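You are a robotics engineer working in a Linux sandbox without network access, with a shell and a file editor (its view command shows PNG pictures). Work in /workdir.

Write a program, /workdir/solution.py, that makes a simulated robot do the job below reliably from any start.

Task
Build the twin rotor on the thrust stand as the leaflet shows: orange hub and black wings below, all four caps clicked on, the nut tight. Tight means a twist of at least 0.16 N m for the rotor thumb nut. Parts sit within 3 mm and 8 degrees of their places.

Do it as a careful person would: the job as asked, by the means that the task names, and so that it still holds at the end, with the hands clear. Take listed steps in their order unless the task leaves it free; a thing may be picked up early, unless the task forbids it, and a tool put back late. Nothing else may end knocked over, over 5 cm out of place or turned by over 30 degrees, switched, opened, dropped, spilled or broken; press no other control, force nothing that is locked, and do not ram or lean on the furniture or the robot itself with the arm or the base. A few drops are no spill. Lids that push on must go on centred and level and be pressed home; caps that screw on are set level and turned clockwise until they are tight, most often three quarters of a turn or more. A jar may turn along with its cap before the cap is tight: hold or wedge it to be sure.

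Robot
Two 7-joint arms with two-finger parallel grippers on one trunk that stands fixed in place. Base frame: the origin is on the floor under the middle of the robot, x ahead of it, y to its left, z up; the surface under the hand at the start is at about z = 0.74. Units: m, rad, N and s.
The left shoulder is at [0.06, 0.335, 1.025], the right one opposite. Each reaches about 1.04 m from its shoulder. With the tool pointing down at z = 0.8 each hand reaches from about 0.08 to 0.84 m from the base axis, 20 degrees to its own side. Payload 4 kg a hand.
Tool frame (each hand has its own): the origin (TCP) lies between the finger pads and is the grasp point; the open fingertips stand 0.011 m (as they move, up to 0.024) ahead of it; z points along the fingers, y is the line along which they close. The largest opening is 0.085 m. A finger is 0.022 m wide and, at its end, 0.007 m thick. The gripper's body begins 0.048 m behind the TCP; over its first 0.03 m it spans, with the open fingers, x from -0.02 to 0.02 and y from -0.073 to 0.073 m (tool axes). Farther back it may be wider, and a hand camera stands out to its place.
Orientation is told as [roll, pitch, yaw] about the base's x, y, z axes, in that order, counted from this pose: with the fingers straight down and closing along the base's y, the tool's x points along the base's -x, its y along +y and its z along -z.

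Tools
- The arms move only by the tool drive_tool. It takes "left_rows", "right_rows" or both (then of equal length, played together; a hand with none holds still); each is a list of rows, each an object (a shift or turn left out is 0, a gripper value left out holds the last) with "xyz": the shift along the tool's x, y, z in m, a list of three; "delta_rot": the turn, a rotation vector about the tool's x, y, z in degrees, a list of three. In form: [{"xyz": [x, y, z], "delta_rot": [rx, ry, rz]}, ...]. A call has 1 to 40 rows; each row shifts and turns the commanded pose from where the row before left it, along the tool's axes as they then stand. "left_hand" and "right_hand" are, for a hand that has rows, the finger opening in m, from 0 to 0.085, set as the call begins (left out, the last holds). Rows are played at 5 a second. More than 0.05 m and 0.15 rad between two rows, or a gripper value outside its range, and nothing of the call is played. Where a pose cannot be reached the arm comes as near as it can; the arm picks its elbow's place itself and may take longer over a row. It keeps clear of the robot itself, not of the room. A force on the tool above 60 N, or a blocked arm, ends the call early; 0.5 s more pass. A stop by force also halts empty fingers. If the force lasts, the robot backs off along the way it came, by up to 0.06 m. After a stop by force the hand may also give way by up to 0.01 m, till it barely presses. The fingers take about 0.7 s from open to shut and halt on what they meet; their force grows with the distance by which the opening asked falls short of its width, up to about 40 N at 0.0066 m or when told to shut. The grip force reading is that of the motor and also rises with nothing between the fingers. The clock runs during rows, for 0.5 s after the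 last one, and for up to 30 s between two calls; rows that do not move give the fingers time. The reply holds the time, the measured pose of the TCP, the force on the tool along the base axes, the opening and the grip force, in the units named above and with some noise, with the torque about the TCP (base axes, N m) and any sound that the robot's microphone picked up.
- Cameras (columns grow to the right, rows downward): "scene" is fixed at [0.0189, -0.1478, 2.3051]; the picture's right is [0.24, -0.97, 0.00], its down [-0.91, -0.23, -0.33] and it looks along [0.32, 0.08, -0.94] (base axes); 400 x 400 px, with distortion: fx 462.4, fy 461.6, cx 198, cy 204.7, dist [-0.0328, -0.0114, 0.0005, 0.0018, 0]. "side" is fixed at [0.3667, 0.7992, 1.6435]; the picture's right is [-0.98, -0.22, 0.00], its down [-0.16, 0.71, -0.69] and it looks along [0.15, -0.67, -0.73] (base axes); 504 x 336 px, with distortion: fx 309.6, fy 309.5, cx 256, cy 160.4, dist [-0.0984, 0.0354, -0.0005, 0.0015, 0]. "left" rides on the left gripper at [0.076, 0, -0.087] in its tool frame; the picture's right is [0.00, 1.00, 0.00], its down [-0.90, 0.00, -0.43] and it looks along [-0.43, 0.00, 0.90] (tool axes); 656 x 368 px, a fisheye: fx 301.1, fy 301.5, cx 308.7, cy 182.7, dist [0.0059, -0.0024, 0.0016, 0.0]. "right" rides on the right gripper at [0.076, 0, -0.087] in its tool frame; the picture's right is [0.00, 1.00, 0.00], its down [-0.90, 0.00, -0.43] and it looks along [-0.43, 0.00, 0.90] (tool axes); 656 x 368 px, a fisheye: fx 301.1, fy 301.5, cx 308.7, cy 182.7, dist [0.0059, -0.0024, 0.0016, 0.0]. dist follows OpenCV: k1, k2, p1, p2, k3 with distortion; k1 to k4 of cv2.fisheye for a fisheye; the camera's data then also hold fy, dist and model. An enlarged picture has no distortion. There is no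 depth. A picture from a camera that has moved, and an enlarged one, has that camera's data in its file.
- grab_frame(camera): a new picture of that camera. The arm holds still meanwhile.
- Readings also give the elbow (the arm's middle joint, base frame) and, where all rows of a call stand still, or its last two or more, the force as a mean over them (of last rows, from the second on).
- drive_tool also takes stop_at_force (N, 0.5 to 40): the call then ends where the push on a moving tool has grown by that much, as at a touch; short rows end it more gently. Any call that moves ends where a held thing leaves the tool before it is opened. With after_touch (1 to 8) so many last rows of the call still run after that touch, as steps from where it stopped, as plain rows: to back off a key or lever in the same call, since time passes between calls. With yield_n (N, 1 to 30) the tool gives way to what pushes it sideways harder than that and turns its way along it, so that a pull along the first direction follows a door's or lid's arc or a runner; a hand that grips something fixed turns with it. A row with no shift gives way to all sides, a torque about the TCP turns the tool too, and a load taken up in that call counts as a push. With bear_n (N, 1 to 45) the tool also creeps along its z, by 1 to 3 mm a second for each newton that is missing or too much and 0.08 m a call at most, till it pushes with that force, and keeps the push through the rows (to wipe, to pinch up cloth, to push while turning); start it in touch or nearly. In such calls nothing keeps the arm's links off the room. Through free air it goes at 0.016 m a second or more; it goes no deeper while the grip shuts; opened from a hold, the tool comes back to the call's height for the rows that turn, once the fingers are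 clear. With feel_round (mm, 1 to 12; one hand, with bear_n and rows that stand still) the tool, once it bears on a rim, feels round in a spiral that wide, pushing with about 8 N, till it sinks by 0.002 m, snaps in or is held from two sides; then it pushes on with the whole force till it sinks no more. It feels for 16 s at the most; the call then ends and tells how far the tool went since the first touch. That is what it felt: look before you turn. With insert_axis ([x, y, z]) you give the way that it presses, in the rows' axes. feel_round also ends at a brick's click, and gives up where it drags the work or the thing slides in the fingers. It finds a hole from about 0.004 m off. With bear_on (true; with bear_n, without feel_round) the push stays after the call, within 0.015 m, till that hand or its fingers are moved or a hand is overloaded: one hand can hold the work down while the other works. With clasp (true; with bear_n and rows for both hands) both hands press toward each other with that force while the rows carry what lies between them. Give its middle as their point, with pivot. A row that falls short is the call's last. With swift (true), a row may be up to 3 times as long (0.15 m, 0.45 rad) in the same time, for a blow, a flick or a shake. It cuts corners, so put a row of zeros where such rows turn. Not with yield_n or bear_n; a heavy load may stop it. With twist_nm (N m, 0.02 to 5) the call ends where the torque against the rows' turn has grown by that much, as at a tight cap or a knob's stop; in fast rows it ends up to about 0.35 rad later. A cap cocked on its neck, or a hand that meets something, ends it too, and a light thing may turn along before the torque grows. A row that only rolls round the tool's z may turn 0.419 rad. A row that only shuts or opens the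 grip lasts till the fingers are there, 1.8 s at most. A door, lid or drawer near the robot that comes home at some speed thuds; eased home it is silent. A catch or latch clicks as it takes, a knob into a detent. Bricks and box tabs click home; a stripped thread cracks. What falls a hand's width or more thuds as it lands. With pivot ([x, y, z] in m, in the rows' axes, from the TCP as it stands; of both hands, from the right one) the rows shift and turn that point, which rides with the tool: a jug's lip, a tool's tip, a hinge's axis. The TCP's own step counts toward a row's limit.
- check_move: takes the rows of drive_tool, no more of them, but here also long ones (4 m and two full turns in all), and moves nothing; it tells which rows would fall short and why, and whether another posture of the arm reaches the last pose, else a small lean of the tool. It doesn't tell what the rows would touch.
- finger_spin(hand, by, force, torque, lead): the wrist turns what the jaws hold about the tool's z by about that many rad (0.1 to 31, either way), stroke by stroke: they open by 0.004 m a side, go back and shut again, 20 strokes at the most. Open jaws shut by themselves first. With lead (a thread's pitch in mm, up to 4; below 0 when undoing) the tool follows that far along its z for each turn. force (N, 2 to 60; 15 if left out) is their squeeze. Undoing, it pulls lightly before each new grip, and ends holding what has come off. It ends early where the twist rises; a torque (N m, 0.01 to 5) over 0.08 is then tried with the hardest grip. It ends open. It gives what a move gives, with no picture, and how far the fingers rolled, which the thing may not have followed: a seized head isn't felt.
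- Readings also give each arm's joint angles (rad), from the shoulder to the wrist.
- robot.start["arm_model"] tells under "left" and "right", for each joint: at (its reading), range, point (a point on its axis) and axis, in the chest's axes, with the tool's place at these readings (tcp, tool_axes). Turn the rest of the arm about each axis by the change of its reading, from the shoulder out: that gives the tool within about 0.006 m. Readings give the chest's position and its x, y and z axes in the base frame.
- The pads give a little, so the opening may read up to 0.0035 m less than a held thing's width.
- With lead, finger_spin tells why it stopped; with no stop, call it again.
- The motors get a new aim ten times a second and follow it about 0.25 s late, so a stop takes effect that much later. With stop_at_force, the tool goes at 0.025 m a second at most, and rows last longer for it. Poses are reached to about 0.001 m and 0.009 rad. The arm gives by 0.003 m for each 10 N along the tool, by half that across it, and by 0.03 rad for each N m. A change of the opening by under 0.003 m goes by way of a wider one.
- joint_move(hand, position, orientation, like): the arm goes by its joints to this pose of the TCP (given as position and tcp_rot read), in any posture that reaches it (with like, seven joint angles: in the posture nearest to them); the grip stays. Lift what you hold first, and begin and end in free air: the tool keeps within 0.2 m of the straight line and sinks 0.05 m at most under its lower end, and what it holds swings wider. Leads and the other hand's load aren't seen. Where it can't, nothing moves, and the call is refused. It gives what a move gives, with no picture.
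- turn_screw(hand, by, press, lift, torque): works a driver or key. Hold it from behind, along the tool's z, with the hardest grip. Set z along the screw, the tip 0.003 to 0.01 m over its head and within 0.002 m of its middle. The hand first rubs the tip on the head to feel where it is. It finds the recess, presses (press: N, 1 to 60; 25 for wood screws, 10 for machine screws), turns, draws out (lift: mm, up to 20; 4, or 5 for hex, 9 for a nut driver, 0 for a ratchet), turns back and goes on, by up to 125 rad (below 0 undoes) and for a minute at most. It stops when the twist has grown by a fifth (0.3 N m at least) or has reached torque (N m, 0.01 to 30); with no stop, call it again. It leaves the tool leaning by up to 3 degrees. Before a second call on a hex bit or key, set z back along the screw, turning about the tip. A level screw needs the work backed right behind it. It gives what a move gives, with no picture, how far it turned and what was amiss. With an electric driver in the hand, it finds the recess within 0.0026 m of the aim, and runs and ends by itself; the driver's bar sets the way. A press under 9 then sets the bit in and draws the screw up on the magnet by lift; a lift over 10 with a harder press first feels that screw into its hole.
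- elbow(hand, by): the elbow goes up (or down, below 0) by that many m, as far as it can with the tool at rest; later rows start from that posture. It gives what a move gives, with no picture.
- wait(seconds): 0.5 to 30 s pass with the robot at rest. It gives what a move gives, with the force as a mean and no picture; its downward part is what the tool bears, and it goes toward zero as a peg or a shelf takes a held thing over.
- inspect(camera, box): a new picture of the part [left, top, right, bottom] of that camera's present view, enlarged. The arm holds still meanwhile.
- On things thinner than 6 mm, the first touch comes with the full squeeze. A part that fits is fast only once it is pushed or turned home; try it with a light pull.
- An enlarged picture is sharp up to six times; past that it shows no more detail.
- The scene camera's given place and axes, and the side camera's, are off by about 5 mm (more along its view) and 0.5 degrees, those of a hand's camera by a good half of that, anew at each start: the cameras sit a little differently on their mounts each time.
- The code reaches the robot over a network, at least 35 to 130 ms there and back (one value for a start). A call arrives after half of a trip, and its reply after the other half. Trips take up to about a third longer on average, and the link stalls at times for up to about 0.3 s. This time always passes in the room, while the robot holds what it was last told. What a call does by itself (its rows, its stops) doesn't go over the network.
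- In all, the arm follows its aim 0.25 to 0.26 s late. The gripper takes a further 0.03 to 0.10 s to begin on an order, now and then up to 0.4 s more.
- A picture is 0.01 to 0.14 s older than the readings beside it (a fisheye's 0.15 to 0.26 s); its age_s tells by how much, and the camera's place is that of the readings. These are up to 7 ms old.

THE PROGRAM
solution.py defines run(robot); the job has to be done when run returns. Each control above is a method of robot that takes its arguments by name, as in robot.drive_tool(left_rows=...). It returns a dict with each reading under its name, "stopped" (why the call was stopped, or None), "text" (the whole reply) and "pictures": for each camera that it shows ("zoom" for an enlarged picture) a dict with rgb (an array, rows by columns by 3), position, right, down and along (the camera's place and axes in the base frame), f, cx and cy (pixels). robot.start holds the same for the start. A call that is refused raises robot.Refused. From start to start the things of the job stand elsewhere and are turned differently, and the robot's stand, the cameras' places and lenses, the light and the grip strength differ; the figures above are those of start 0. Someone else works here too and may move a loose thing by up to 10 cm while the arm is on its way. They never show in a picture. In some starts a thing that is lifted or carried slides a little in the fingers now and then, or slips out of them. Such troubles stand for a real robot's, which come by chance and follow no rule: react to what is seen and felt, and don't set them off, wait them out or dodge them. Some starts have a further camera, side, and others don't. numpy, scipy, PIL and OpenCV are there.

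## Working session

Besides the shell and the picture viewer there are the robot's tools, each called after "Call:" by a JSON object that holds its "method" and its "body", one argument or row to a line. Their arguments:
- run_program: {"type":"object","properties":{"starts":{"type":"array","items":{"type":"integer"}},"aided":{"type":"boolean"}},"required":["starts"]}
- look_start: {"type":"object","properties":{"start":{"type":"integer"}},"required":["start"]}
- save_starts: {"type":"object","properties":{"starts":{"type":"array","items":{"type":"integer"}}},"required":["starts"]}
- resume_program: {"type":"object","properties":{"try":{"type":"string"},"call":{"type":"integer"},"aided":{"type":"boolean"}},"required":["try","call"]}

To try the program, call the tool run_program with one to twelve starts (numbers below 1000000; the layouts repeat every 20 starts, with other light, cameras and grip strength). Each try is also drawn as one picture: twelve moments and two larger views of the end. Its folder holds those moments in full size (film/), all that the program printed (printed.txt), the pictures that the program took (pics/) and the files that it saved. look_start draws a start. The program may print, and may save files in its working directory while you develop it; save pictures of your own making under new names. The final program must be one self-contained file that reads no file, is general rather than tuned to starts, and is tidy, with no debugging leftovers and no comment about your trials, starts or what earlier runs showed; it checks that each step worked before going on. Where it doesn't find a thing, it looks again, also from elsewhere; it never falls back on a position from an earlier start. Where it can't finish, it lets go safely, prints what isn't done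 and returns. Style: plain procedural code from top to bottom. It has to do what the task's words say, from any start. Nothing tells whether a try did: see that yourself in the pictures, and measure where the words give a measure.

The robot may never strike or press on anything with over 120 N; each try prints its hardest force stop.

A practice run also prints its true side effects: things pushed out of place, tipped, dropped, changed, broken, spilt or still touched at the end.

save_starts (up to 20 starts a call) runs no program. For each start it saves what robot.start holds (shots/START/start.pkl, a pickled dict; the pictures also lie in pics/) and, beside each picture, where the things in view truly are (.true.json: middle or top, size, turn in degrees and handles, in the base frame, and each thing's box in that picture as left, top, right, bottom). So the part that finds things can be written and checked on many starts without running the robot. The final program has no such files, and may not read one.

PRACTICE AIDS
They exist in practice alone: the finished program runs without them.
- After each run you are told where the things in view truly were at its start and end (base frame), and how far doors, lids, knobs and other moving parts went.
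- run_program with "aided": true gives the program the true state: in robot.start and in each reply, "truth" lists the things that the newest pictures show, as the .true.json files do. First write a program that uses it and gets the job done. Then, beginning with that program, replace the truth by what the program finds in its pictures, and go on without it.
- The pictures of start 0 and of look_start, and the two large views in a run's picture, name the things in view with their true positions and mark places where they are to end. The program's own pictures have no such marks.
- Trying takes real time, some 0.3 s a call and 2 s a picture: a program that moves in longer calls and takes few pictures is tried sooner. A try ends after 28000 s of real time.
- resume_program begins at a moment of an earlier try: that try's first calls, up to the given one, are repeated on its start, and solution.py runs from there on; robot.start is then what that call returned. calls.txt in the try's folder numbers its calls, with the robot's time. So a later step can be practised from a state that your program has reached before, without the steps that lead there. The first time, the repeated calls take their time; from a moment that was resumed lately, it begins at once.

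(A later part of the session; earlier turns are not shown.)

Call:
{"method": "run_program", "body": {
  "starts": [51,46,48,57,49,40,42,45]
}}

```text
start 51: the program ran to its end; ended at 1093 s after 379 calls; force stops 0; side effects: none; picture: runs/033_start51/film.png
truly, at the start (base frame, m): ring motor middle [0.462, 0.043, 0.75], turned 168.0 degrees; orange rotor hub middle [0.541, 0.196, 0.757], turned 37.0 degrees; black rotor wing middle [0.496, 0.404, 0.744], turned 14.0 degrees; black rotor wing middle [0.768, 0.438, 0.746], turned 61.0 degrees; spacer sleeve middle [0.444, 0.143, 0.75], turned -73.0 degrees; ring motor middle [0.917, -0.053, 0.75], turned -180.0 degrees; blue rotor hub middle [0.488, -0.162, 0.757], turned 107.0 degrees; white rotor wing middle [0.846, 0.104, 0.744], turned 28.0 degrees; white rotor wing middle [0.632, -0.322, 0.744], turned -73.0 degrees; solar panel middle [0.774, 0.256, 0.748], turned -14.0 degrees; pin cap middle [0.536, 0.28, 0.747], turned 26.0 degrees; pin cap middle [0.454, 0.204, 0.747], turned 73.0 degrees; pin cap middle [0.751, 0.021, 0.747], turned -85.0 degrees; pin cap middle [0.6, -0.17, 0.747], turned -154.0 degrees; rotor thumb nut middle [0.586, -0.117, 0.748], turned -56.0 degrees
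truly, at the end (base frame, m): ring motor middle [0.655, 0.12, 0.79], turned 165.0 degrees; orange rotor hub middle [0.655, 0.12, 0.817], turned 89.0 degrees; black rotor wing middle [0.656, 0.221, 0.811], turned 89.0 degrees; black rotor wing middle [0.654, 0.02, 0.811], turned -91.0 degrees; spacer sleeve middle [0.655, 0.12, 0.844], turned -59.0 degrees; ring motor middle [0.655, 0.12, 0.864], turned 179.0 degrees; blue rotor hub middle [0.655, 0.12, 0.891], turned 179.0 degrees; white rotor wing middle [0.755, 0.119, 0.885], turned 0.0 degrees; white rotor wing middle [0.554, 0.121, 0.885], turned -180.0 degrees; solar panel middle [0.655, 0.12, 0.916], turned 0.0 degrees; pin cap middle [0.655, 0.15, 0.825], turned 26.0 degrees; pin cap middle [0.654, 0.09, 0.825], turned 71.0 degrees; pin cap middle [0.685, 0.12, 0.899], turned -155.0 degrees; rotor thumb nut middle [0.655, 0.12, 0.933], turned -45.0 degrees
steps 15 sim 1093 s, real 1365 s, 86 pictures

start 46: the program ran to its end; ended at 1402 s after 520 calls; force stops 0; side effects: none; picture: runs/033_start46/film.png
truly, at the start (base frame, m): ring motor middle [0.387, -0.246, 0.75], turned 159.0 degrees; orange rotor hub middle [0.407, 0.114, 0.757], turned -10.0 degrees; black rotor wing middle [0.402, 0.431, 0.744], turned -146.0 degrees; black rotor wing middle [0.531, 0.234, 0.748], turned -102.0 degrees; spacer sleeve middle [0.462, -0.129, 0.75], turned -108.0 degrees; ring motor middle [0.475, -0.186, 0.75], turned 16.0 degrees; blue rotor hub middle [0.354, -0.39, 0.757], turned -77.0 degrees; white rotor wing middle [0.606, -0.209, 0.746], turned -96.0 degrees; white rotor wing middle [0.713, -0.066, 0.744], turned 79.0 degrees; solar panel middle [0.823, -0.103, 0.748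], turned 78.0 degrees; pin cap middle [0.61, 0.163, 0.747], turned 122.0 degrees; pin cap middle [0.379, 0.028, 0.747], turned -81.0 degrees; pin cap middle [0.461, -0.262, 0.747], turned -6.0 degrees; pin cap middle [0.69, -0.175, 0.747], turned 21.0 degrees; rotor thumb nut middle [0.389, -0.028, 0.748], turned 42.0 degrees; wing rest middle [0.583, -0.287, 0.745], turned -96.0 degrees
truly, at the end (base frame, m): ring motor middle [0.555, -0.03, 0.864], turned 164.0 degrees; orange rotor hub middle [0.555, -0.03, 0.817], turned 90.0 degrees; black rotor wing middle [0.556, -0.13, 0.811], turned -89.0 degrees; black rotor wing middle [0.554, 0.071, 0.811], turned 90.0 degrees; spacer sleeve middle [0.555, -0.03, 0.844], turned -153.0 degrees; ring motor middle [0.555, -0.03, 0.79], turned 16.0 degrees; blue rotor hub middle [0.555, -0.03, 0.891], turned -180.0 degrees; white rotor wing middle [0.454, -0.028, 0.885], turned 179.0 degrees; white rotor wing middle [0.655, -0.029, 0.885], turned 0.0 degrees; solar panel middle [0.555, -0.03, 0.916], turned 90.0 degrees; pin cap middle [0.555, 0.0, 0.825], turned 123.0 degrees; pin cap middle [0.555, -0.06, 0.825], turned -98.0 degrees; pin cap middle [0.585, -0.03, 0.899], turned -7.0 degrees; pin cap middle [0.525, -0.03, 0.899], turned 20.0 degrees; rotor thumb nut middle [0.555, -0.03, 0.933], turned 37.0 degrees; wing rest middle [0.556, 0.294, 0.745], turned 80.0 degrees
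black wing: stopped in row 9 (right hand): the held thing left the tool
black wing: stopped in row 9 (left hand): the held thing left the tool
steps 15 sim 1402 s, real 1631 s, 135 pictures

start 48: the program ran to its end; ended at 1704 s after 661 calls; force stops 0; side effects: none; picture: runs/033_start48/film.png
truly, at the start (base frame, m): ring motor middle [0.528, -0.058, 0.75], turned -141.0 degrees; orange rotor hub middle [0.694, 0.4, 0.757], turned 61.0 degrees; black rotor wing middle [0.475, 0.171, 0.744], turned 95.0 degrees; black rotor wing middle [0.63, 0.082, 0.744], turned 179.0 degrees; spacer sleeve middle [0.68, -0.058, 0.75], turned 59.0 degrees; ring motor middle [0.414, -0.089, 0.75], turned 22.0 degrees; blue rotor hub middle [0.673, -0.188, 0.757], turned 62.0 degrees; white rotor wing middle [0.418, -0.222, 0.744], turned 71.0 degrees; white rotor wing middle [0.781, -0.453, 0.744], turned -140.0 degrees; solar panel middle [0.86, -0.17, 0.748], turned -58.0 degrees; pin cap middle [0.686, 0.02, 0.747], turned -50.0 degrees; pin cap middle [0.587, 0.041, 0.747], turned -178.0 degrees; pin cap middle [0.548, -0.22, 0.747], turned -78.0 degrees; pin cap middle [0.477, -0.482, 0.747], turned 139.0 degrees; rotor thumb nut middle [0.775, -0.019, 0.748], turned -144.0 degrees
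truly, at the end (base frame, m): ring motor middle [0.605, -0.08, 0.864], turned -138.0 degrees; orange rotor hub middle [0.605, -0.08, 0.817], turned -91.0 degrees; black rotor wing middle [0.605, 0.021, 0.811], turned 90.0 degrees; black rotor wing middle [0.606, -0.181, 0.811], turned -89.0 degrees; spacer sleeve middle [0.605, -0.08, 0.844], turned 59.0 degrees; ring motor middle [0.605, -0.08, 0.79], turned 22.0 degrees; blue rotor hub middle [0.605, -0.08, 0.891], turned 180.0 degrees; white rotor wing middle [0.705, -0.078, 0.885], turned 2.0 degrees; white rotor wing middle [0.504, -0.078, 0.885], turned 179.0 degrees; solar panel middle [0.605, -0.08, 0.916], turned -90.0 degrees; pin cap middle [0.575, -0.08, 0.899], turned -50.0 degrees; pin cap middle [0.605, -0.11, 0.825], turned -88.0 degrees; pin cap middle [0.605, -0.05, 0.825], turned -153.0 degrees; pin cap middle [0.635, -0.08, 0.899], turned 136.0 degrees; rotor thumb nut middle [0.605, -0.08, 0.933], turned -145.0 degrees; wing rest middle [0.635, -0.355, 0.745], turned -90.0 degrees
blue hub: stopped in row 10 (right hand): the held thing left the tool
steps 15 sim 1704 s, real 2150 s, 178 pictures

start 57: the program ran to its end; ended at 1219 s after 444 calls; force stops 0; side effects: none; picture: runs/033_start57/film.png
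truly, at the start (base frame, m): ring motor middle [0.515, 0.065, 0.75], turned -107.0 degrees; orange rotor hub middle [0.669, 0.198, 0.757], turned 108.0 degrees; black rotor wing middle [0.764, 0.133, 0.744], turned -102.0 degrees; black rotor wing middle [0.662, 0.432, 0.751], turned 71.0 degrees; spacer sleeve middle [0.456, 0.552, 0.75], turned 119.0 degrees; ring motor middle [0.48, 0.186, 0.75], turned -140.0 degrees; blue rotor hub middle [0.435, -0.003, 0.757], turned -172.0 degrees; white rotor wing middle [0.474, -0.217, 0.744], turned -24.0 degrees; white rotor wing middle [0.551, -0.366, 0.744], turned 7.0 degrees; solar panel middle [0.739, -0.017, 0.748], turned -66.0 degrees; pin cap middle [0.465, 0.366, 0.747], turned -98.0 degrees; pin cap middle [0.615, 0.275, 0.747], turned -42.0 degrees; pin cap middle [0.756, -0.105, 0.747], turned -2.0 degrees; pin cap middle [0.364, -0.226, 0.747], turned 152.0 degrees; rotor thumb nut middle [0.549, -0.08, 0.748], turned -86.0 degrees
truly, at the end (base frame, m): ring motor middle [0.605, 0.07, 0.79], turned -98.0 degrees; orange rotor hub middle [0.605, 0.07, 0.817], turned 89.0 degrees; black rotor wing middle [0.606, 0.17, 0.811], turned 89.0 degrees; black rotor wing middle [0.606, -0.031, 0.811], turned -89.0 degrees; spacer sleeve middle [0.605, 0.07, 0.844], turned 122.0 degrees; ring motor middle [0.605, 0.07, 0.864], turned -136.0 degrees; blue rotor hub middle [0.605, 0.07, 0.891], turned -179.0 degrees; white rotor wing middle [0.504, 0.069, 0.885], turned -179.0 degrees; white rotor wing middle [0.705, 0.07, 0.885], turned 0.0 degrees; solar panel middle [0.605, 0.07, 0.916], turned -90.0 degrees; pin cap middle [0.635, 0.071, 0.899], turned -98.0 degrees; pin cap middle [0.605, 0.1, 0.825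], turned -55.0 degrees; pin cap middle [0.575, 0.07, 0.899], turned 169.0 degrees; rotor thumb nut middle [0.605, 0.07, 0.933], turned -86.0 degrees; wing rest middle [0.611, 0.394, 0.745], turned 75.0 degrees
steps 15 sim 1218 s, real 1584 s, 109 pictures

start 49: the program ran to its end; ended at 1562 s after 569 calls; force stops 0; side effects: none; picture: runs/033_start49/film.png
truly, at the start (base frame, m): ring motor middle [0.47, 0.269, 0.75], turned -113.0 degrees; orange rotor hub middle [0.428, 0.439, 0.757], turned -122.0 degrees; black rotor wing middle [0.56, 0.333, 0.751], turned 111.0 degrees; black rotor wing middle [0.579, 0.534, 0.744], turned 119.0 degrees; spacer sleeve middle [0.624, 0.088, 0.75], turned -147.0 degrees; ring motor middle [0.454, -0.245, 0.75], turned 100.0 degrees; blue rotor hub middle [0.543, -0.048, 0.757], turned -133.0 degrees; white rotor wing middle [0.384, 0.051, 0.744], turned 148.0 degrees; white rotor wing middle [0.382, 0.225, 0.744], turned 107.0 degrees; solar panel middle [0.76, 0.088, 0.748], turned 158.0 degrees; pin cap middle [0.345, 0.342, 0.747], turned 175.0 degrees; pin cap middle [0.734, 0.235, 0.747], turned 68.0 degrees; pin cap middle [0.451, -0.083, 0.747], turned -57.0 degrees; pin cap middle [0.491, -0.116, 0.747], turned 171.0 degrees; rotor thumb nut middle [0.706, -0.106, 0.748], turned -72.0 degrees
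truly, at the end (base frame, m): ring motor middle [0.555, 0.07, 0.79], turned -113.0 degrees; orange rotor hub middle [0.555, 0.07, 0.817], turned -90.0 degrees; black rotor wing middle [0.555, -0.031, 0.811], turned -90.0 degrees; black rotor wing middle [0.555, 0.17, 0.811], turned 90.0 degrees; spacer sleeve middle [0.555, 0.07, 0.844], turned -139.0 degrees; ring motor middle [0.555, 0.07, 0.864], turned 101.0 degrees; blue rotor hub middle [0.555, 0.07, 0.891], turned -180.0 degrees; white rotor wing middle [0.655, 0.072, 0.885], turned 1.0 degrees; white rotor wing middle [0.454, 0.072, 0.885], turned 178.0 degrees; solar panel middle [0.555, 0.07, 0.916], turned 90.0 degrees; pin cap middle [0.585, 0.07, 0.899], turned -49.0 degrees; pin cap middle [0.525, 0.07, 0.899], turned 68.0 degrees; pin cap middle [0.555, 0.1, 0.825], turned -55.0 degrees; pin cap middle [0.555, 0.04, 0.825], turned -173.0 degrees; rotor thumb nut middle [0.555, 0.07, 0.933], turned -75.0 degrees; wing rest middle [0.595, 0.33, 0.745], turned 111.0 degrees
blue hub: stopped in row 10 (right hand): the held thing left the tool
white wing: stopped in row 12 (right hand): the held thing left the tool
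steps 15 sim 1562 s, real 1957 s, 148 pictures

start 40: the program ran to its end; ended at 1139 s after 399 calls; force stops 0; side effects: none; picture: runs/033_start40/film.png
truly, at the start (base frame, m): ring motor middle [0.381, -0.043, 0.75], turned 1.0 degrees; orange rotor hub middle [0.617, 0.228, 0.757], turned 19.0 degrees; black rotor wing middle [0.385, 0.061, 0.744], turned 1.0 degrees; black rotor wing middle [0.483, 0.388, 0.746], turned 78.0 degrees; spacer sleeve middle [0.477, -0.071, 0.75], turned 12.0 degrees; ring motor middle [0.479, 0.124, 0.75], turned 113.0 degrees; blue rotor hub middle [0.614, -0.453, 0.757], turned 102.0 degrees; white rotor wing middle [0.443, -0.418, 0.744], turned -115.0 degrees; white rotor wing middle [0.79, -0.266, 0.744], turned -71.0 degrees; solar panel middle [0.757, 0.003, 0.748], turned -19.0 degrees; pin cap middle [0.56, 0.419, 0.747], turned 77.0 degrees; pin cap middle [0.362, 0.119, 0.747], turned -121.0 degrees; pin cap middle [0.334, -0.174, 0.747], turned 17.0 degrees; pin cap middle [0.476, -0.017, 0.747], turned -136.0 degrees; rotor thumb nut middle [0.648, 0.033, 0.748], turned -130.0 degrees; wing rest middle [0.585, -0.255, 0.745], turned -90.0 degrees
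truly, at the end (base frame, m): ring motor middle [0.555, 0.02, 0.864], turned -1.0 degrees; orange rotor hub middle [0.555, 0.02, 0.817], turned 89.0 degrees; black rotor wing middle [0.555, -0.08, 0.811], turned -89.0 degrees; black rotor wing middle [0.554, 0.121, 0.811], turned 91.0 degrees; spacer sleeve middle [0.555, 0.02, 0.844], turned 26.0 degrees; ring motor middle [0.555, 0.02, 0.79], turned 113.0 degrees; blue rotor hub middle [0.555, 0.02, 0.891], turned -179.0 degrees; white rotor wing middle [0.655, 0.021, 0.885], turned 1.0 degrees; white rotor wing middle [0.454, 0.021, 0.885], turned 179.0 degrees; solar panel middle [0.555, 0.02, 0.916], turned 2.0 degrees; pin cap middle [0.585, 0.021, 0.899], turned 76.0 degrees; pin cap middle [0.555, 0.05, 0.825], turned -77.0 degrees; pin cap middle [0.525, 0.02, 0.899], turned 16.0 degrees; pin cap middle [0.554, -0.01, 0.825], turned -47.0 degrees; rotor thumb nut middle [0.555, 0.02, 0.933], turned -131.0 degrees
steps 15 sim 1139 s, real 1549 s, 88 pictures

start 42: the program ran to its end; ended at 1657 s after 610 calls; force stops 0; side effects: none; picture: runs/033_start42/film.png
truly, at the start (base frame, m): ring motor middle [0.454, 0.212, 0.75], turned 144.0 degrees; orange rotor hub middle [0.43, 0.473, 0.757], turned 133.0 degrees; black rotor wing middle [0.711, 0.148, 0.744], turned -34.0 degrees; black rotor wing middle [0.763, 0.36, 0.744], turned 79.0 degrees; spacer sleeve middle [0.4, 0.287, 0.75], turned 64.0 degrees; ring motor middle [0.66, -0.077, 0.75], turned 95.0 degrees; blue rotor hub middle [0.788, -0.216, 0.757], turned 101.0 degrees; white rotor wing middle [0.419, -0.256, 0.744], turned -89.0 degrees; white rotor wing middle [0.451, 0.047, 0.744], turned 24.0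 degrees; solar panel middle [0.812, -0.098, 0.748], turned -157.0 degrees; pin cap middle [0.601, 0.406, 0.747], turned 15.0 degrees; pin cap middle [0.468, 0.351, 0.747], turned 61.0 degrees; pin cap middle [0.475, -0.392, 0.747], turned 0.0 degrees; pin cap middle [0.587, -0.145, 0.747], turned 55.0 degrees; rotor thumb nut middle [0.511, -0.293, 0.748], turned 108.0 degrees
truly, at the end (base frame, m): ring motor middle [0.605, 0.02, 0.864], turned 146.0 degrees; orange rotor hub middle [0.605, 0.02, 0.817], turned 92.0 degrees; black rotor wing middle [0.603, 0.121, 0.811], turned 91.0 degrees; black rotor wing middle [0.606, -0.081, 0.811], turned -90.0 degrees; spacer sleeve middle [0.605, 0.02, 0.844], turned 78.0 degrees; ring motor middle [0.605, 0.02, 0.79], turned 98.0 degrees; blue rotor hub middle [0.605, 0.02, 0.891], turned -179.0 degrees; white rotor wing middle [0.705, 0.02, 0.885], turned 0.0 degrees; white rotor wing middle [0.504, 0.021, 0.885], turned 179.0 degrees; solar panel middle [0.605, 0.02, 0.916], turned -180.0 degrees; pin cap middle [0.575, 0.02, 0.899], turned 17.0 degrees; pin cap middle [0.604, 0.05, 0.825], turned -104.0 degrees; pin cap middle [0.606, -0.01, 0.825], turned -14.0 degrees; pin cap middle [0.635, 0.021, 0.899], turned 43.0 degrees; rotor thumb nut middle [0.605, 0.02, 0.933], turned 108.0 degrees
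cap: stopped in row 12 (left hand): the held thing left the tool
cap: the fingers didn't get it
white wing: it doesn't go on
steps 15 sim 1658 s, real 1975 s, 160 pictures

start 45: the program ran to its end; ended at 2310 s after 802 calls; force stops 0; side effects: none; picture: runs/033_start45/film.png
truly, at the start (base frame, m): ring motor middle [0.556, -0.087, 0.75], turned 90.0 degrees; orange rotor hub middle [0.495, 0.395, 0.757], turned -1.0 degrees; black rotor wing middle [0.7, 0.028, 0.744], turned -90.0 degrees; black rotor wing middle [0.635, 0.437, 0.744], turned 42.0 degrees; spacer sleeve middle [0.625, -0.101, 0.75], turned 26.0 degrees; ring motor middle [0.401, 0.039, 0.75], turned 76.0 degrees; blue rotor hub middle [0.771, -0.087, 0.757], turned 81.0 degrees; white rotor wing middle [0.547, -0.276, 0.747], turned 152.0 degrees; white rotor wing middle [0.628, -0.448, 0.744], turned -141.0 degrees; solar panel middle [0.805, 0.036, 0.748], turned 73.0 degrees; pin cap middle [0.402, 0.197, 0.747], turned 24.0 degrees; pin cap middle [0.601, 0.143, 0.747], turned 123.0 degrees; pin cap middle [0.421, -0.25, 0.747], turned 115.0 degrees; pin cap middle [0.476, -0.409, 0.747], turned -163.0 degrees; rotor thumb nut middle [0.485, 0.066, 0.748], turned -40.0 degrees; wing rest middle [0.635, 0.295, 0.745], turned 90.0 degrees
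truly, at the end (base frame, m): ring motor middle [0.605, 0.02, 0.864], turned 92.0 degrees; orange rotor hub middle [0.605, 0.02, 0.817], turned 92.0 degrees; black rotor wing middle [0.608, -0.08, 0.811], turned -88.0 degrees; black rotor wing middle [0.602, 0.121, 0.811], turned 92.0 degrees; spacer sleeve middle [0.605, 0.02, 0.844], turned -37.0 degrees; ring motor middle [0.605, 0.02, 0.79], turned 75.0 degrees; blue rotor hub middle [0.605, 0.02, 0.891], turned 0.0 degrees; white rotor wing middle [0.706, 0.018, 0.885], turned -1.0 degrees; white rotor wing middle [0.505, 0.021, 0.885], turned 179.0 degrees; solar panel middle [0.47, 0.271, 0.748], turned -45.0 degrees; pin cap middle [0.606, -0.01, 0.825], turned 22.0 degrees; pin cap middle [0.601, 0.143, 0.747], turned 123.0 degrees; pin cap middle [0.604, 0.05, 0.825], turned 117.0 degrees; pin cap middle [0.575, 0.02, 0.899], turned 136.0 degrees; rotor thumb nut middle [0.185, 0.041, 0.054], turned 174.0 degrees
motor: stopped in row 7 (right hand): the held thing left the tool
black wing: it isn't where it was
black wing: stopped in row 15 (left hand): the held thing left the tool
blue hub: stopped in row 16 (right hand): the held thing left the tool
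cap: no way to it is found
cap: no way to it is found
cap: no way to it is found
Not done: cap, panel, nut
steps 12 sim 2310 s, real 3320 s, 259 pictures
```

```bash
cd /workdir && grep -v "held \|lower to\|   hub\|after\|shut\|checkpoint" runs/033_start45/detail.txt | cut -c1-420
```

```text
[97/158 c41 #17] left [ 0.76  0.89 -1.02 -0.35 -2.16  1.24 -1.39 -0.97  0.74] [605.0 20.2 740.0 | -0.0 -0.0 -0.1]
[138/200 c53 #22] right [-1.35  0.88  4.96 -2.17 -2.62  1.63 -2.05 -1.59  1.72] [605.2 20.0 739.8 | -0.0 -0.0 0.0]
[138/213 c53 #22] leaflet 0.82 [785. 376.]; rest 0.94 [635. 295.]; rest 0.65 [ 539. -244.]; motor 0.72 [401.  39.]; motor 0.70 [556. -87.]; orange hub 0.68 [495. 394.]; black wing 0.86 [584. 390.]; black wing 0.65 [702.  99.]; cap 0.88 [ 421. -250.]; cap 0.87 [ 476. -409.]; cap 0.86 [402. 197.]; cap 0.86 [602. 142.]; spacer 0.66 [ 625. -101.]; blue hub 0.71 [770. -87.]; white wing 0.96 [ 683. -404.]; white wing 0.88 
[138/223 c55 #22] motor right tilt +38 grip 3 cost 2.3 from [555.9 -87.0 739.8 | 0.0 0.0 0.0] to stand
[157/232 c57 #23]    seen [556.3 -87.2 739.5 | -0.0 0.0 0.0] [0.97 0.97] moved [0.5 -0.1 -0.3 | -0.0 0.0 0.0]
[218/317 c89 #35] leaflet 0.82 [785. 376.]; rest 0.97 [635. 295.]; rest 0.66 [ 539. -243.]; motor 0.74 [401.  39.]; motor 0.69 [556. -86.]; orange hub 0.68 [496. 394.]; black wing 0.86 [701.  99.]; black wing 0.86 [584. 389.]; cap 0.89 [ 476. -409.]; cap 0.85 [602. 142.]; cap 0.84 [ 421. -250.]; cap 0.81 [402. 197.]; spacer 0.65 [ 625. -101.]; blue hub 0.71 [770. -87.]; white wing 0.91 [ 683. -403.]; white wing 0.88 
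[265/373 c100 #39]    identify motor 714 0.86 0 | 713 0.86 0 | 712 0.87 0 | 344 0.88 180 | 337 0.88 180 | -1 0.46 89 | -56 0.48 101 | -78 0.43 100
[265/373 c100 #39]    examined motor [556.3 -86.2 739.8 | 0.0 -0.0 0.0] -> [556.7 -85.9 739.3 | 0.1 -0.1 -1.4] lean 0 714 0.86, next 345, 4 pictures
[265/382 c102 #39] motor left tilt +38 grip 3 cost 2.7 from [400.8 39.1 739.8 | 0.0 -0.0 0.0] to stand
[283/391 c104 #40]    seen [400.9 39.7 739.6 | -0.0 0.0 -0.0] [0.97 0.97] moved [0.0 0.6 -0.2 | -0.0 0.0 -0.0]
[324/455 c120 #42] orange hub left tilt +38 grip 19 cost 4.3 from [495.5 394.5 739.6 | -0.0 0.0 179.1] to stand
[333/464 c122 #43]    seen [495.1 395.2 739.6 | 0.0 0.0 179.1] [0.87 0.87] moved [0.3 -0.7 -0.1 | 0.0 0.0 -0.0]
[381/537 c139 #45] spacer right tilt +0 grip 0 cost 1.7 from [625.1 -100.9 739.8 | -0.0 0.0 0.0] to TABLE [430.0 -130.0 740.0 | 0.0 0.0 0.0] tip 0 -> 0
[392/545 c141 #46]    seen [625.0 -100.9 739.8 | -0.0 0.0 -0.0] [0. 0.] moved [-0.1 0.0 0.0 | -0.0 -0.0 -0.0]
[392/545 c141 #46]    SETBACK it isn't where it was
[445/612 c171 #58]    rotor orange hub was 0.1 turned by 0.1 [0.39 0.39 0.42 0.76 0.43 0.38]
[445/612 c171 #58]    swings []
[445/624 c171 #58] leaflet 0.82 [785. 376.]; rest 0.95 [635. 295.]; rest 0.65 [ 539. -243.]; black wing 0.87 [584. 390.]; black wing 0.74 [701.  99.]; cap 0.88 [ 476. -409.]; cap 0.87 [ 421. -250.]; cap 0.86 [602. 143.]; cap 0.85 [402. 197.]; spacer 0.71 [ 710. -136.]; motor 0.68 [556. -86.]; blue hub 0.69 [770. -86.]; white wing 0.95 [ 683. -403.]; white wing 0.87 [ 609. -309.]; panel 0.68 [805.  36.]; nut 0.61 [485
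[494/671 c182 #62]    identify spacer 230 0.87 1 | 229 0.87 1 | 227 0.86 1 | -4 0.49 88 | -13 0.49 88
[494/671 c182 #62]    examined spacer [709.9 -136.3 739.8 | -0.0 0.0 0.0] -> [710.4 -137.2 739.4 | -0.4 0.8 0.0] lean 1 230 0.87, next 1, 4 pictures
[494/681 c184 #62] panel left tilt -25 grip 6 cost 3.1 from [805.1 35.6 739.8 | 0.0 0.0 73.3] to TABLE [470.0 270.0 740.0 | 0.0 0.0 45.0] tip 0 -> 0
[507/686 c186 #63]    seen [805.2 35.8 739.5 | 0.0 0.0 73.2] [0.85 0.85] moved [0.2 -0.1 -0.3 | 0.0 0.0 -0.2]
[536/720 c196 #63] nut left tilt +0 grip 0 cost 1.5 from [485.0 65.6 739.9 | 0.0 0.0 0.0] to TABLE [410.0 -130.0 740.0 | 0.0 0.0 0.0] tip 0 -> 0
[546/725 c198 #64]    seen [485.1 65.7 739.8 | 0.0 -0.0 0.0] [0.93 0.93] moved [0.2 0.1 -0.1 | 0.0 -0.0 0.0]
[606/813 c230 #76]    rotor orange hub was 0.2 turned by -0.0 [0.39 0.39 0.43 0.76 0.44 0.39]
[606/813 c230 #76]    swings []
[606/824 c230 #76] leaflet 0.82 [785. 376.]; rest 0.97 [635. 295.]; rest 0.67 [ 539. -243.]; black wing 0.85 [584. 390.]; black wing 0.82 [701.  99.]; cap 0.88 [ 476. -409.]; cap 0.86 [ 421. -250.]; cap 0.86 [402. 197.]; cap 0.86 [602. 142.]; spacer 0.74 [ 710. -137.]; motor 0.68 [556. -86.]; blue hub 0.71 [770. -87.]; white wing 0.96 [ 683. -403.]; white wing 0.87 [ 609. -309.]; panel 0.53 [471. 270.]
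[662/895 c254 #86]    rotor orange hub was 0.2 turned by 0.0 [0.4  0.42 0.45 0.75 0.45 0.4 ]
[662/895 c254 #86]    swings []
[662/920 c254 #86] leaflet 0.82 [785. 376.]; rest 0.93 [635. 295.]; rest 0.69 [ 539. -244.]; black wing 0.83 [701.  99.]; black wing 0.77 [583. 390.]; cap 0.85 [ 476. -409.]; cap 0.84 [ 421. -251.]; cap 0.83 [602. 142.]; cap 0.83 [402. 197.]; spacer 0.68 [ 710. -137.]; motor 0.65 [556. -86.]; blue hub 0.70 [770. -87.]; white wing 0.84 [ 609. -310.]; white wing 0.84 [ 683. -404.]; panel 0.54 [471. 270.]
[662/922 c254 #86]    strays nut [[0.305, 0.218, 0.098], [0.305, 0.03, 0.09], [0.305, -0.194, 0.085], [0.305, -0.002, 0.079], [0.429, -0.602, 0.031]]
[722/992 c264 #90]    identify nut -82 0.16 90 | -89 0.15 90 | -92 0.14 90 | -113 0.11 12 | -121 0.10 21 | -145 0.13 177 | -155 0.12 150 | -156 0.10 159
[722/992 c264 #90]    examined nut [305.1 218.1 740.0 | 0.0 0.0 0.0] -> [291.2 224.0 763.9 | -0.0 89.9 -68.3] lean 90 -82 0.16, next -112, 4 pictures
[764/1045 c274 #94]    identify nut -69 0.21 90 | -71 0.20 90 | -73 0.18 90 | -123 0.08 30 | -129 0.08 31 | -168 0.07 145 | -171 0.08 134 | -175 0.08 142
[764/1045 c274 #94]    examined nut [305.1 30.1 740.0 | 0.0 0.0 0.0] -> [282.7 32.3 770.8 | -90.0 81.0 -7.3] lean 90 -69 0.21, next -113, 4 pictures
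[804/1101 c284 #98]    identify nut -90 0.19 88 | -101 0.18 89 | -103 0.17 88 | -105 0.13 11 | -119 0.10 31 | -140 0.14 130 | -146 0.13 175 | -150 0.13 141
[804/1101 c284 #98]    examined nut [305.1 -193.9 740.0 | 0.0 0.0 0.0] -> [318.8 -195.1 756.6 | -0.0 88.4 40.9] lean 88 -90 0.19, next -104, 4 pictures
[848/1157 c294 #102]    identify nut -43 0.25 90 | -49 0.24 90 | -53 0.23 90 | -110 0.14 1 | -121 0.11 35 | -157 0.11 142 | -162 0.11 135 | -167 0.07 180
[848/1157 c294 #102]    examined nut [305.1 -1.9 740.0 | 0.0 0.0 0.0] -> [285.8 16.7 748.4 | 0.0 89.9 -107.1] lean 90 -43 0.25, next -96, 4 pictures
[848/1172 c296 #102] black wing right tilt +25 grip 1 cost 4.2 from [702.5 98.7 739.3 | -0.0 1.1 -91.1] to orange hub
[868/1187 c300 #104]    seen [700.4 99.2 740.8 | -0.7 2.8 -90.2] [0.95 0.96] moved [-0.5 -2.1 1.5 | -0.7 1.6 0.9]
[903/1238 c315 #106] black wing left tilt +15 grip 0 cost 5.3 from [583.6 389.8 740.0 | -0.0 3.1 42.0] to orange hub
[910/1249 c319 #108]    seen [582.6 389.3 740.2 | -1.8 2.3 42.2] [0.93 0.93] moved [-1.1 0.3 0.1 | -1.8 -0.8 0.2]
[944/1301 c334 #110] cap right tilt +25 grip 2 cost 2.9 from [401.8 196.7 740.0 | -0.0 -0.0 0.0] to orange hub
[953/1309 c336 #111]    seen [401.7 196.2 740.0 | 0.0 -0.0 0.0] [1.   0.98] moved [-0.1 -0.5 0.0 | 0.0 0.0 0.0]
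[990/1369 c352 #113] cap left tilt +25 grip 2 cost 3.1 from [420.7 -250.4 740.0 | 0.0 -0.0 0.0] to orange hub
[999/1378 c354 #114]    seen [421.0 -250.0 740.0 | -0.0 -0.0 0.0] [1. 1.] moved [0.2 0.4 0.0 | -0.0 -0.0 0.0]
[1040/1441 c372 #116] spacer right tilt -38 grip 7 cost 3.2 from [710.4 -137.2 739.4 | -0.4 0.8 0.0] to stand
[1046/1449 c374 #117]    seen [709.8 -136.7 739.4 | -0.4 0.8 0.0] [0.82 0.82] moved [-0.5 0.4 -0.0 | 0.0 -0.0 -0.0]
[1084/1505 c390 #119] motor left tilt -50 grip 8 cost 3.0 from [556.7 -85.9 739.3 | 0.1 -0.1 -1.4] to stand
[1090/1513 c392 #120]    seen [557.2 -85.6 739.2 | 0.1 -0.1 -1.4] [0.99 0.99] moved [0.5 0.3 -0.0 | -0.0 -0.0 0.0]
[1127/1561 c407 #122] blue hub right tilt -25 grip 30 cost 2.7 from [770.3 -86.6 739.8 | -0.0 -0.0 81.3] to stand
[1133/1567 c409 #123]    seen [770.6 -86.9 739.7 | -0.0 0.0 81.3] [0.85 0.85] moved [-0.2 -0.3 -0.1 | -0.0 0.0 -0.0]
[1192/1646 c441 #135]    rotor orange hub was 0.6 turned by 1.1 [0.18 0.18 0.26 0.87 0.28 0.07]
[1192/1646 c441 #135]    swings [1.4, 1.7]
[1192/1654 c441 #135] leaflet 0.82 [785. 376.]; rest 0.95 [635. 295.]; rest 0.68 [ 539. -244.]; blue hub 0.68 [ 728. -132.]; white wing 0.95 [ 683. -403.]; white wing 0.86 [ 609. -309.]; cap 0.92 [602. 142.]; cap 0.86 [ 476. -409.]; panel 0.52 [471. 270.]
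[1241/1713 c465 #145]    rotor orange hub was 1.7 turned by -0.0 [0.13 0.15 0.25 0.85 0.25 0.16]
[1241/1713 c465 #145]    swings [1.5, 1.7]
[1241/1727 c465 #145] leaflet 0.82 [785. 376.]; rest 0.96 [635. 295.]; rest 0.68 [ 539. -244.]; blue hub 0.66 [ 728. -132.]; white wing 0.85 [ 609. -309.]; white wing 0.84 [ 683. -404.]; cap 0.88 [602. 142.]; cap 0.84 [ 476. -409.]; panel 0.53 [471. 270.]
[1292/1798 c476 #149]    identify blue hub 565 0.84 0 | 564 0.84 0 | 559 0.83 0 | -131 0.36 51 | -150 0.35 51
[1292/1798 c476 #149]    examined blue hub [728.3 -132.2 739.3 | -0.0 -0.0 53.4] -> [728.3 -132.4 739.3 | -0.3 0.0 53.3] lean 0 565 0.84, next -28, 4 pictures
[1292/1800 c476 #149]    strays nut [[0.305, 0.218, 0.108], [0.305, -0.194, 0.089], [0.305, -0.002, 0.088], [0.305, 0.03, 0.069], [0.613, -0.602, 0.035]]
[1349/1864 c487 #153]    identify nut -71 0.24 90 | -92 0.17 11 | -97 0.19 98 | -99 0.21 98 | -104 0.25 172 | -112 0.22 133 | -117 0.20 108 | -125 0.18 118
[1349/1864 c487 #153]    examined nut [613.1 -601.9 740.0 | 0.0 0.0 0.0] -> [621.5 -609.3 759.3 | 180.0 89.8 162.4] lean 90 -71 0.24, next -91, 4 pictures
[1398/1924 c500 #157]    identify nut 6 0.41 90 | -3 0.39 90 | -4 0.39 90 | -80 0.22 26 | -86 0.21 29 | -118 0.19 138 | -129 0.19 176 | -130 0.17 145
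[1398/1924 c500 #157]    examined nut [929.1 -601.9 740.0 | 0.0 0.0 0.0] -> [942.6 -615.1 745.0 | 89.2 63.0 179.2] lean 90 6 0.41, next -65, 4 pictures
[1441/1977 c511 #161]    identify nut -20 0.39 90 | -25 0.35 90 | -59 0.31 86 | -66 0.27 28 | -69 0.26 11 | -90 0.27 174 | -91 0.30 150 | -104 0.27 171
[1441/1977 c511 #161]    examined nut [697.1 -601.9 740.0 | 0.0 0.0 0.0] -> [708.6 -617.9 758.3 | 90.3 54.0 163.5] lean 90 -20 0.39, next -64, 4 pictures
[1489/2051 c523 #165]    identify nut 22 0.39 90 | -7 0.40 90 | -21 0.41 89 | -61 0.31 4 | -70 0.30 19 | -82 0.28 138 | -89 0.30 137 | -104 0.27 132
[1489/2051 c523 #165]    examined nut [737.1 -601.9 740.0 | 0.0 0.0 0.0] -> [731.1 -615.5 753.8 | 89.2 54.0 179.4] lean 90 22 0.39, next -60, 4 pictures
[1489/2058 c525 #165] blue hub right tilt -15 grip 25 cost 2.3 from [728.3 -132.4 739.3 | -0.3 0.0 53.3] to stand
[1499/2066 c527 #166]    seen [728.2 -132.1 739.3 | -0.3 0.0 53.3] [0.88 0.88] moved [0.2 0.2 0.0 | -0.0 -0.0 0.0]
[1536/2153 c542 #168] white wing right tilt -15 grip 6 cost 3.8 from [682.7 -403.6 741.1 | -0.0 2.5 -141.3] to blue hub
[1548/2167 c546 #170]    seen [682.9 -403.3 741.0 | 0.5 2.5 -141.0] [0.96 0.96] moved [-0.4 -0.1 -0.1 | 0.5 -0.0 0.2]
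[1579/2218 c561 #172] white wing right tilt +0 grip 3 cost 5.7 from [609.0 -309.4 741.0 | 0.0 0.6 152.1] to blue hub
[1587/2230 c565 #174]    seen [609.1 -309.6 739.9 | -2.8 -0.2 151.8] [0.96 0.96] moved [-0.2 0.2 -1.1 | -2.7 -0.8 -0.3]
[1622/2301 c580 #176] cap right tilt -15 grip 5 cost 2.9 from [475.7 -408.8 740.0 | -0.0 -0.0 0.0] to blue hub
[1628/2309 c582 #177]    seen [475.9 -408.8 740.0 | 0.0 -0.0 0.0] [1. 1.] moved [0.2 -0.0 0.0 | 0.0 -0.0 0.0]
[1661/2379 c596 #179]    SETBACK no way to it is found
[1712/2486 c624 #191]    rotor orange hub was 1.7 turned by 0.0 [0.19 0.13 0.24 0.85 0.21 0.11]
[1712/2486 c624 #191]    swings [1.6, 1.7]
[1712/2487 c624 #191]    rotor blue hub was -0.6 turned by 0.1 [0.18 0.13 0.23 0.78 0.22 0.13]
[1712/2487 c624 #191]    swings [-0.5, -0.9]
[1712/2495 c624 #191] leaflet 0.82 [785. 376.]; rest 0.95 [635. 295.]; rest 0.81 [ 539. -244.]; cap 0.91 [602. 142.]; panel 0.51 [471. 270.]
[1759/2579 c647 #201]    rotor orange hub was 1.7 turned by -0.0 [0.14 0.15 0.24 0.86 0.22 0.13]
[1759/2580 c647 #201]    swings [1.6, 1.8]
[1759/2581 c647 #201]    rotor blue hub was -0.5 turned by -0.0 [0.17 0.17 0.2  0.78 0.19 0.14]
[1759/2582 c647 #201]    swings [-0.6, -0.9]
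[1759/2596 c647 #201] leaflet 0.82 [785. 376.]; rest 0.92 [635. 295.]; rest 0.88 [ 539. -244.]; cap 0.86 [602. 143.]; panel 0.52 [471. 270.]
[1813/2653 c657 #205]    identify cap 124 0.90 2 | 123 0.91 1 | 122 0.91 1 | 38 0.52 176 | 5 0.47 84 | 1 0.47 84 | -7 0.42 91 | -14 0.43 171
[1813/2653 c657 #205]    examined cap [601.7 142.5 740.0 | -0.0 -0.0 0.0] -> [601.4 143.0 739.8 | 1.3 -1.4 -0.0] lean 2 124 0.90, next 79, 4 pictures
[1813/2655 c657 #205]    strays nut [[0.305, 0.218, 0.113], [0.305, 0.03, 0.085], [0.305, -0.194, 0.083], [0.305, -0.002, 0.082], [0.465, -0.602, 0.052]]
[1856/2709 c668 #209]    identify nut -68 0.28 89 | -83 0.21 2 | -88 0.21 72 | -89 0.20 37 | -95 0.19 39 | -110 0.23 130 | -112 0.21 130 | -115 0.21 130
[1856/2709 c668 #209]    examined nut [465.1 -601.9 740.0 | 0.0 0.0 0.0] -> [480.3 -604.2 755.0 | -0.0 89.1 -119.9] lean 89 -68 0.28, next -82, 4 pictures
[1901/2767 c680 #213]    identify nut -15 0.42 90 | -25 0.37 90 | -28 0.38 90 | -66 0.26 12 | -71 0.25 5 | -85 0.29 148 | -93 0.27 172 | -99 0.26 158
[1901/2767 c680 #213]    examined nut [721.1 -601.9 740.0 | 0.0 0.0 0.0] -> [724.9 -618.0 758.0 | 90.3 54.0 162.5] lean 90 -15 0.42, next -64, 4 pictures
[1945/2825 c691 #217]    identify nut -37 0.32 94 | -38 0.32 94 | -43 0.31 94 | -67 0.29 33 | -77 0.25 3 | -86 0.25 35 | -91 0.27 151 | -110 0.24 178
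[1945/2825 c691 #217]    examined nut [685.1 -601.9 740.0 | 0.0 0.0 0.0] -> [663.0 -597.3 748.5 | 104.2 71.6 13.5] lean 94 -37 0.32, next -65, 4 pictures
[1990/2890 c702 #221]    identify nut -43 0.39 89 | -45 0.40 89 | -51 0.38 88 | -78 0.22 31 | -81 0.21 31 | -98 0.23 177 | -99 0.25 133 | -103 0.23 131
[1990/2890 c702 #221]    examined nut [513.1 -601.9 740.0 | 0.0 0.0 0.0] -> [506.0 -605.1 758.9 | 84.4 80.9 -0.6] lean 89 -43 0.39, next -74, 4 pictures
[1990/2895 c702 #221]    SETBACK no way to it is found
[2050/2980 c731 #233]    rotor orange hub was 1.7 turned by -0.0 [0.19 0.12 0.24 0.86 0.2  0.12]
[2050/2981 c731 #233]    swings [1.5, 1.7]
[2050/2981 c731 #233]    rotor blue hub was -0.5 turned by -0.0 [0.18 0.14 0.21 0.79 0.18 0.16]
[2050/2982 c731 #233]    swings [-0.6, -0.8]
[2050/2989 c731 #233] leaflet 0.82 [785. 376.]; rest 0.95 [635. 295.]; rest 0.84 [ 539. -243.]; cap 0.92 [602. 142.]; panel 0.51 [471. 270.]
[2101/3053 c755 #243]    rotor orange hub was 1.7 turned by 0.0 [0.15 0.14 0.26 0.85 0.21 0.13]
[2101/3054 c755 #243]    swings [1.6, 1.7]
[2101/3056 c755 #243]    rotor blue hub was -0.5 turned by -0.0 [0.18 0.14 0.21 0.78 0.21 0.15]
[2101/3056 c755 #243]    swings [-0.6, -0.8]
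[2101/3072 c755 #243] leaflet 0.82 [785. 376.]; rest 0.95 [635. 295.]; rest 0.88 [ 539. -243.]; cap 0.87 [602. 142.]; panel 0.53 [471. 270.]
[2158/3133 c765 #247]    identify cap 125 0.92 1 | 124 0.91 1 | 123 0.91 1 | 19 0.47 174 | 8 0.50 84 | 7 0.51 86 | 7 0.49 84 | 6 0.48 87
[2158/3133 c765 #247]    examined cap [601.6 142.4 739.9 | -0.0 -0.0 0.0] -> [601.4 142.9 739.5 | 0.5 -1.2 -0.0] lean 1 125 0.92, next 81, 4 pictures
[2158/3136 c765 #247]    strays nut [[0.305, 0.218, 0.119], [0.305, 0.03, 0.089], [0.305, -0.002, 0.085], [0.305, -0.194, 0.083], [0.617, -0.602, 0.032]]
[2205/3189 c776 #251]    identify nut -26 0.38 85 | -65 0.26 7 | -68 0.30 93 | -68 0.30 93 | -69 0.27 21 | -86 0.28 154 | -96 0.28 164 | -97 0.25 171
[2205/3189 c776 #251]    examined nut [645.1 -601.9 740.0 | 0.0 0.0 0.0] -> [662.5 -599.3 743.3 | -78.6 62.9 -170.4] lean 85 -26 0.38, next -65, 4 pictures
[2248/3240 c787 #255]    identify nut -57 0.27 90 | -62 0.23 90 | -74 0.27 33 | -76 0.21 3 | -82 0.23 16 | -96 0.23 172 | -107 0.24 152 | -116 0.22 151
[2248/3240 c787 #255]    examined nut [433.1 -597.9 740.0 | 0.0 0.0 0.0] -> [423.9 -614.2 747.1 | -0.1 90.0 0.6] lean 90 -57 0.27, next -74, 4 pictures
[2299/3308 c800 #259]    identify nut 6 0.46 90 | 0 0.43 90 | -15 0.40 90 | -95 0.16 37 | -100 0.17 32 | -124 0.20 153 | -133 0.19 153 | -139 0.16 178
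[2299/3308 c800 #259]    examined nut [949.1 -601.9 740.0 | 0.0 0.0 0.0] -> [935.5 -615.6 753.4 | 89.8 54.0 -179.4] lean 90 6 0.46, next -91, 4 pictures
[2299/3312 c800 #259]    SETBACK no way to it is found
```

View /workdir/runs/033_start45/film.png

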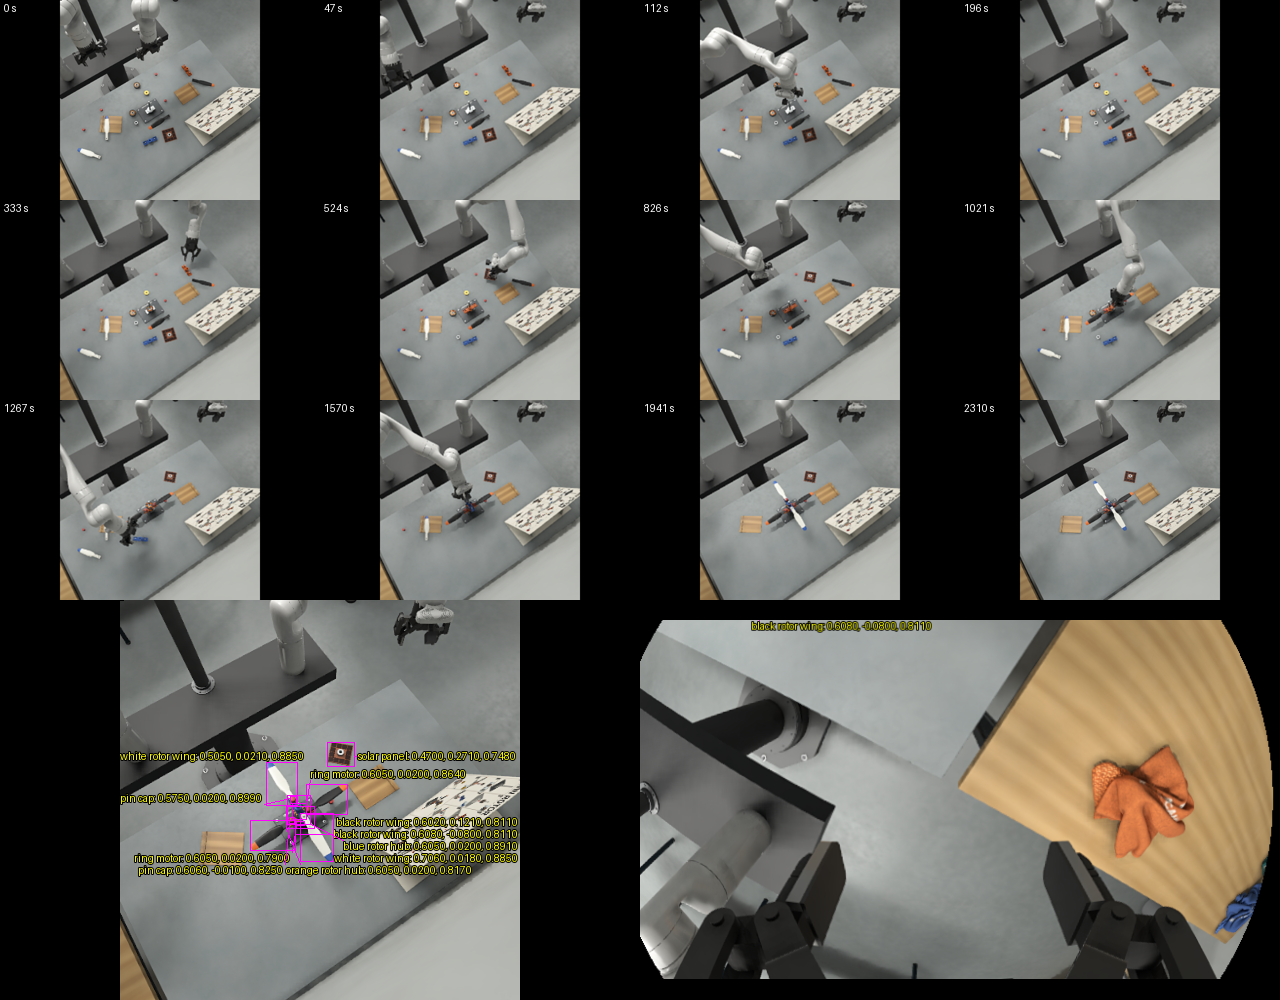

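```bash
cd /workdir && grep -n "SETBACK" runs/033_start45/detail.txt | cut -c1-200; awk '/^(196|197|198|199|200|201|202|203|204|205) /{p=1} /^206 /{p=0} p' runs/033_start45/replies.txt | grep -v "right_\|chest\|joint\|elbow" | cut -c1-260
```

```text
8:[166/240 c60 #23]    SETBACK stopped in row 7 (right hand): the held thing left the tool
29:[392/545 c141 #46]    SETBACK it isn't where it was
42:[556/734 c201 #64]    SETBACK stopped in row 15 (left hand): the held thing left the tool
114:[1143/1577 c412 #123]    SETBACK stopped in row 16 (right hand): the held thing left the tool
168:[1661/2379 c596 #179]    SETBACK no way to it is found
190:[1990/2895 c702 #221]    SETBACK no way to it is found
210:[2299/3312 c800 #259]    SETBACK no way to it is found
196 check_move {'left_rows': 9}
every row is in reach
197 drive_tool {'left_rows': 22, 'left_hand': 0.044}
t: 546.1
left_position: [0.484, 0.0655, 0.8311]
left_tcp_rot: [0.002, 0.0, -2.358]
left_ft_force: [0.7, -0.1, 0.8]
left_mean force: [-0.01, -0.34, -0.6]
left_torque: [0.0, -0.02, 0.01]
left_width: 0.0436
left_grip_force: 0.1
198 inspect {'camera': 'left', 'box': [252, 118, 365, 231]}
5.65 times; it has an f, cx and cy of its own
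199 drive_tool {'left_rows': 19, 'stop_at_force': 7}
t: 550.8
left_position: [0.4846, 0.0652, 0.7667]
left_tcp_rot: [0.0, 0.0, -2.358]
left_ft_force: [0.4, -0.2, 0.5]
left_torque: [0.01, 0.02, -0.01]
left_width: 0.0436
left_grip_force: 0.0
200 drive_tool {'left_rows': 3, 'left_hand': 0.0}
t: 552.5
left_position: [0.4844, 0.0653, 0.7666]
left_tcp_rot: [0.002, 0.0, -2.358]
left_ft_force: [-0.6, 0.2, -0.3]
left_mean force: [0.01, -0.02, 0.14]
left_torque: [-0.05, 0.0, -0.02]
left_width: 0.032
left_grip_force: 37.7
201 drive_tool {'left_rows': 16}
t: 555.9
left_position: [0.4851, 0.1346, 1.0326]
left_tcp_rot: [0.005, 0.007, -2.351]
left_ft_force: [2.2, 4.9, 2.1]
left_torque: [-0.46, 0.16, 0.0]
left_width: 0.0002
left_grip_force: 27.9
heard: thud
stopped in row 15 (left hand): the held thing left the tool; the commanded pose is now the measured one
202 drive_tool {'left_rows': 3}
t: 557.2
left_position: [0.4794, 0.2458, 1.0678]
left_tcp_rot: [-0.002, -0.01, -2.368]
left_ft_force: [0.4, -0.6, -0.9]
left_torque: [-0.03, -0.02, -0.06]
left_width: 0.0002
left_grip_force: 28.0
heard: thud
203 drive_tool {'left_rows': 10}
t: 559.9
left_position: [0.4201, 0.5481, 1.0784]
left_tcp_rot: [0.004, 0.0, 2.595]
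left_ft_force: [-0.3, 0.2, -0.7]
left_torque: [0.02, 0.0, -0.01]
left_width: 0.0002
left_grip_force: 27.8
t: 561.5
left_position: [0.4203, 0.5476, 1.0785]
left_tcp_rot: [0.002, -0.002, 2.597]
left_ft_force: [-0.2, -0.7, 0.3]
left_torque: [0.02, 0.04, 0.01]
left_width: 0.0002
left_grip_force: 28.2
205 drive_tool {'left_rows': 10, 'left_hand': 0.085}
t: 564.1
left_position: [0.3792, 0.3978, 1.0693]
left_tcp_rot: [0.005, 0.0, 1.567]
left_ft_force: [0.6, 0.0, 0.1]
left_mean force: [-0.21, 0.04, 0.48]
left_torque: [-0.01, 0.02, 0.02]
left_width: 0.0851
left_grip_force: 0.1
```

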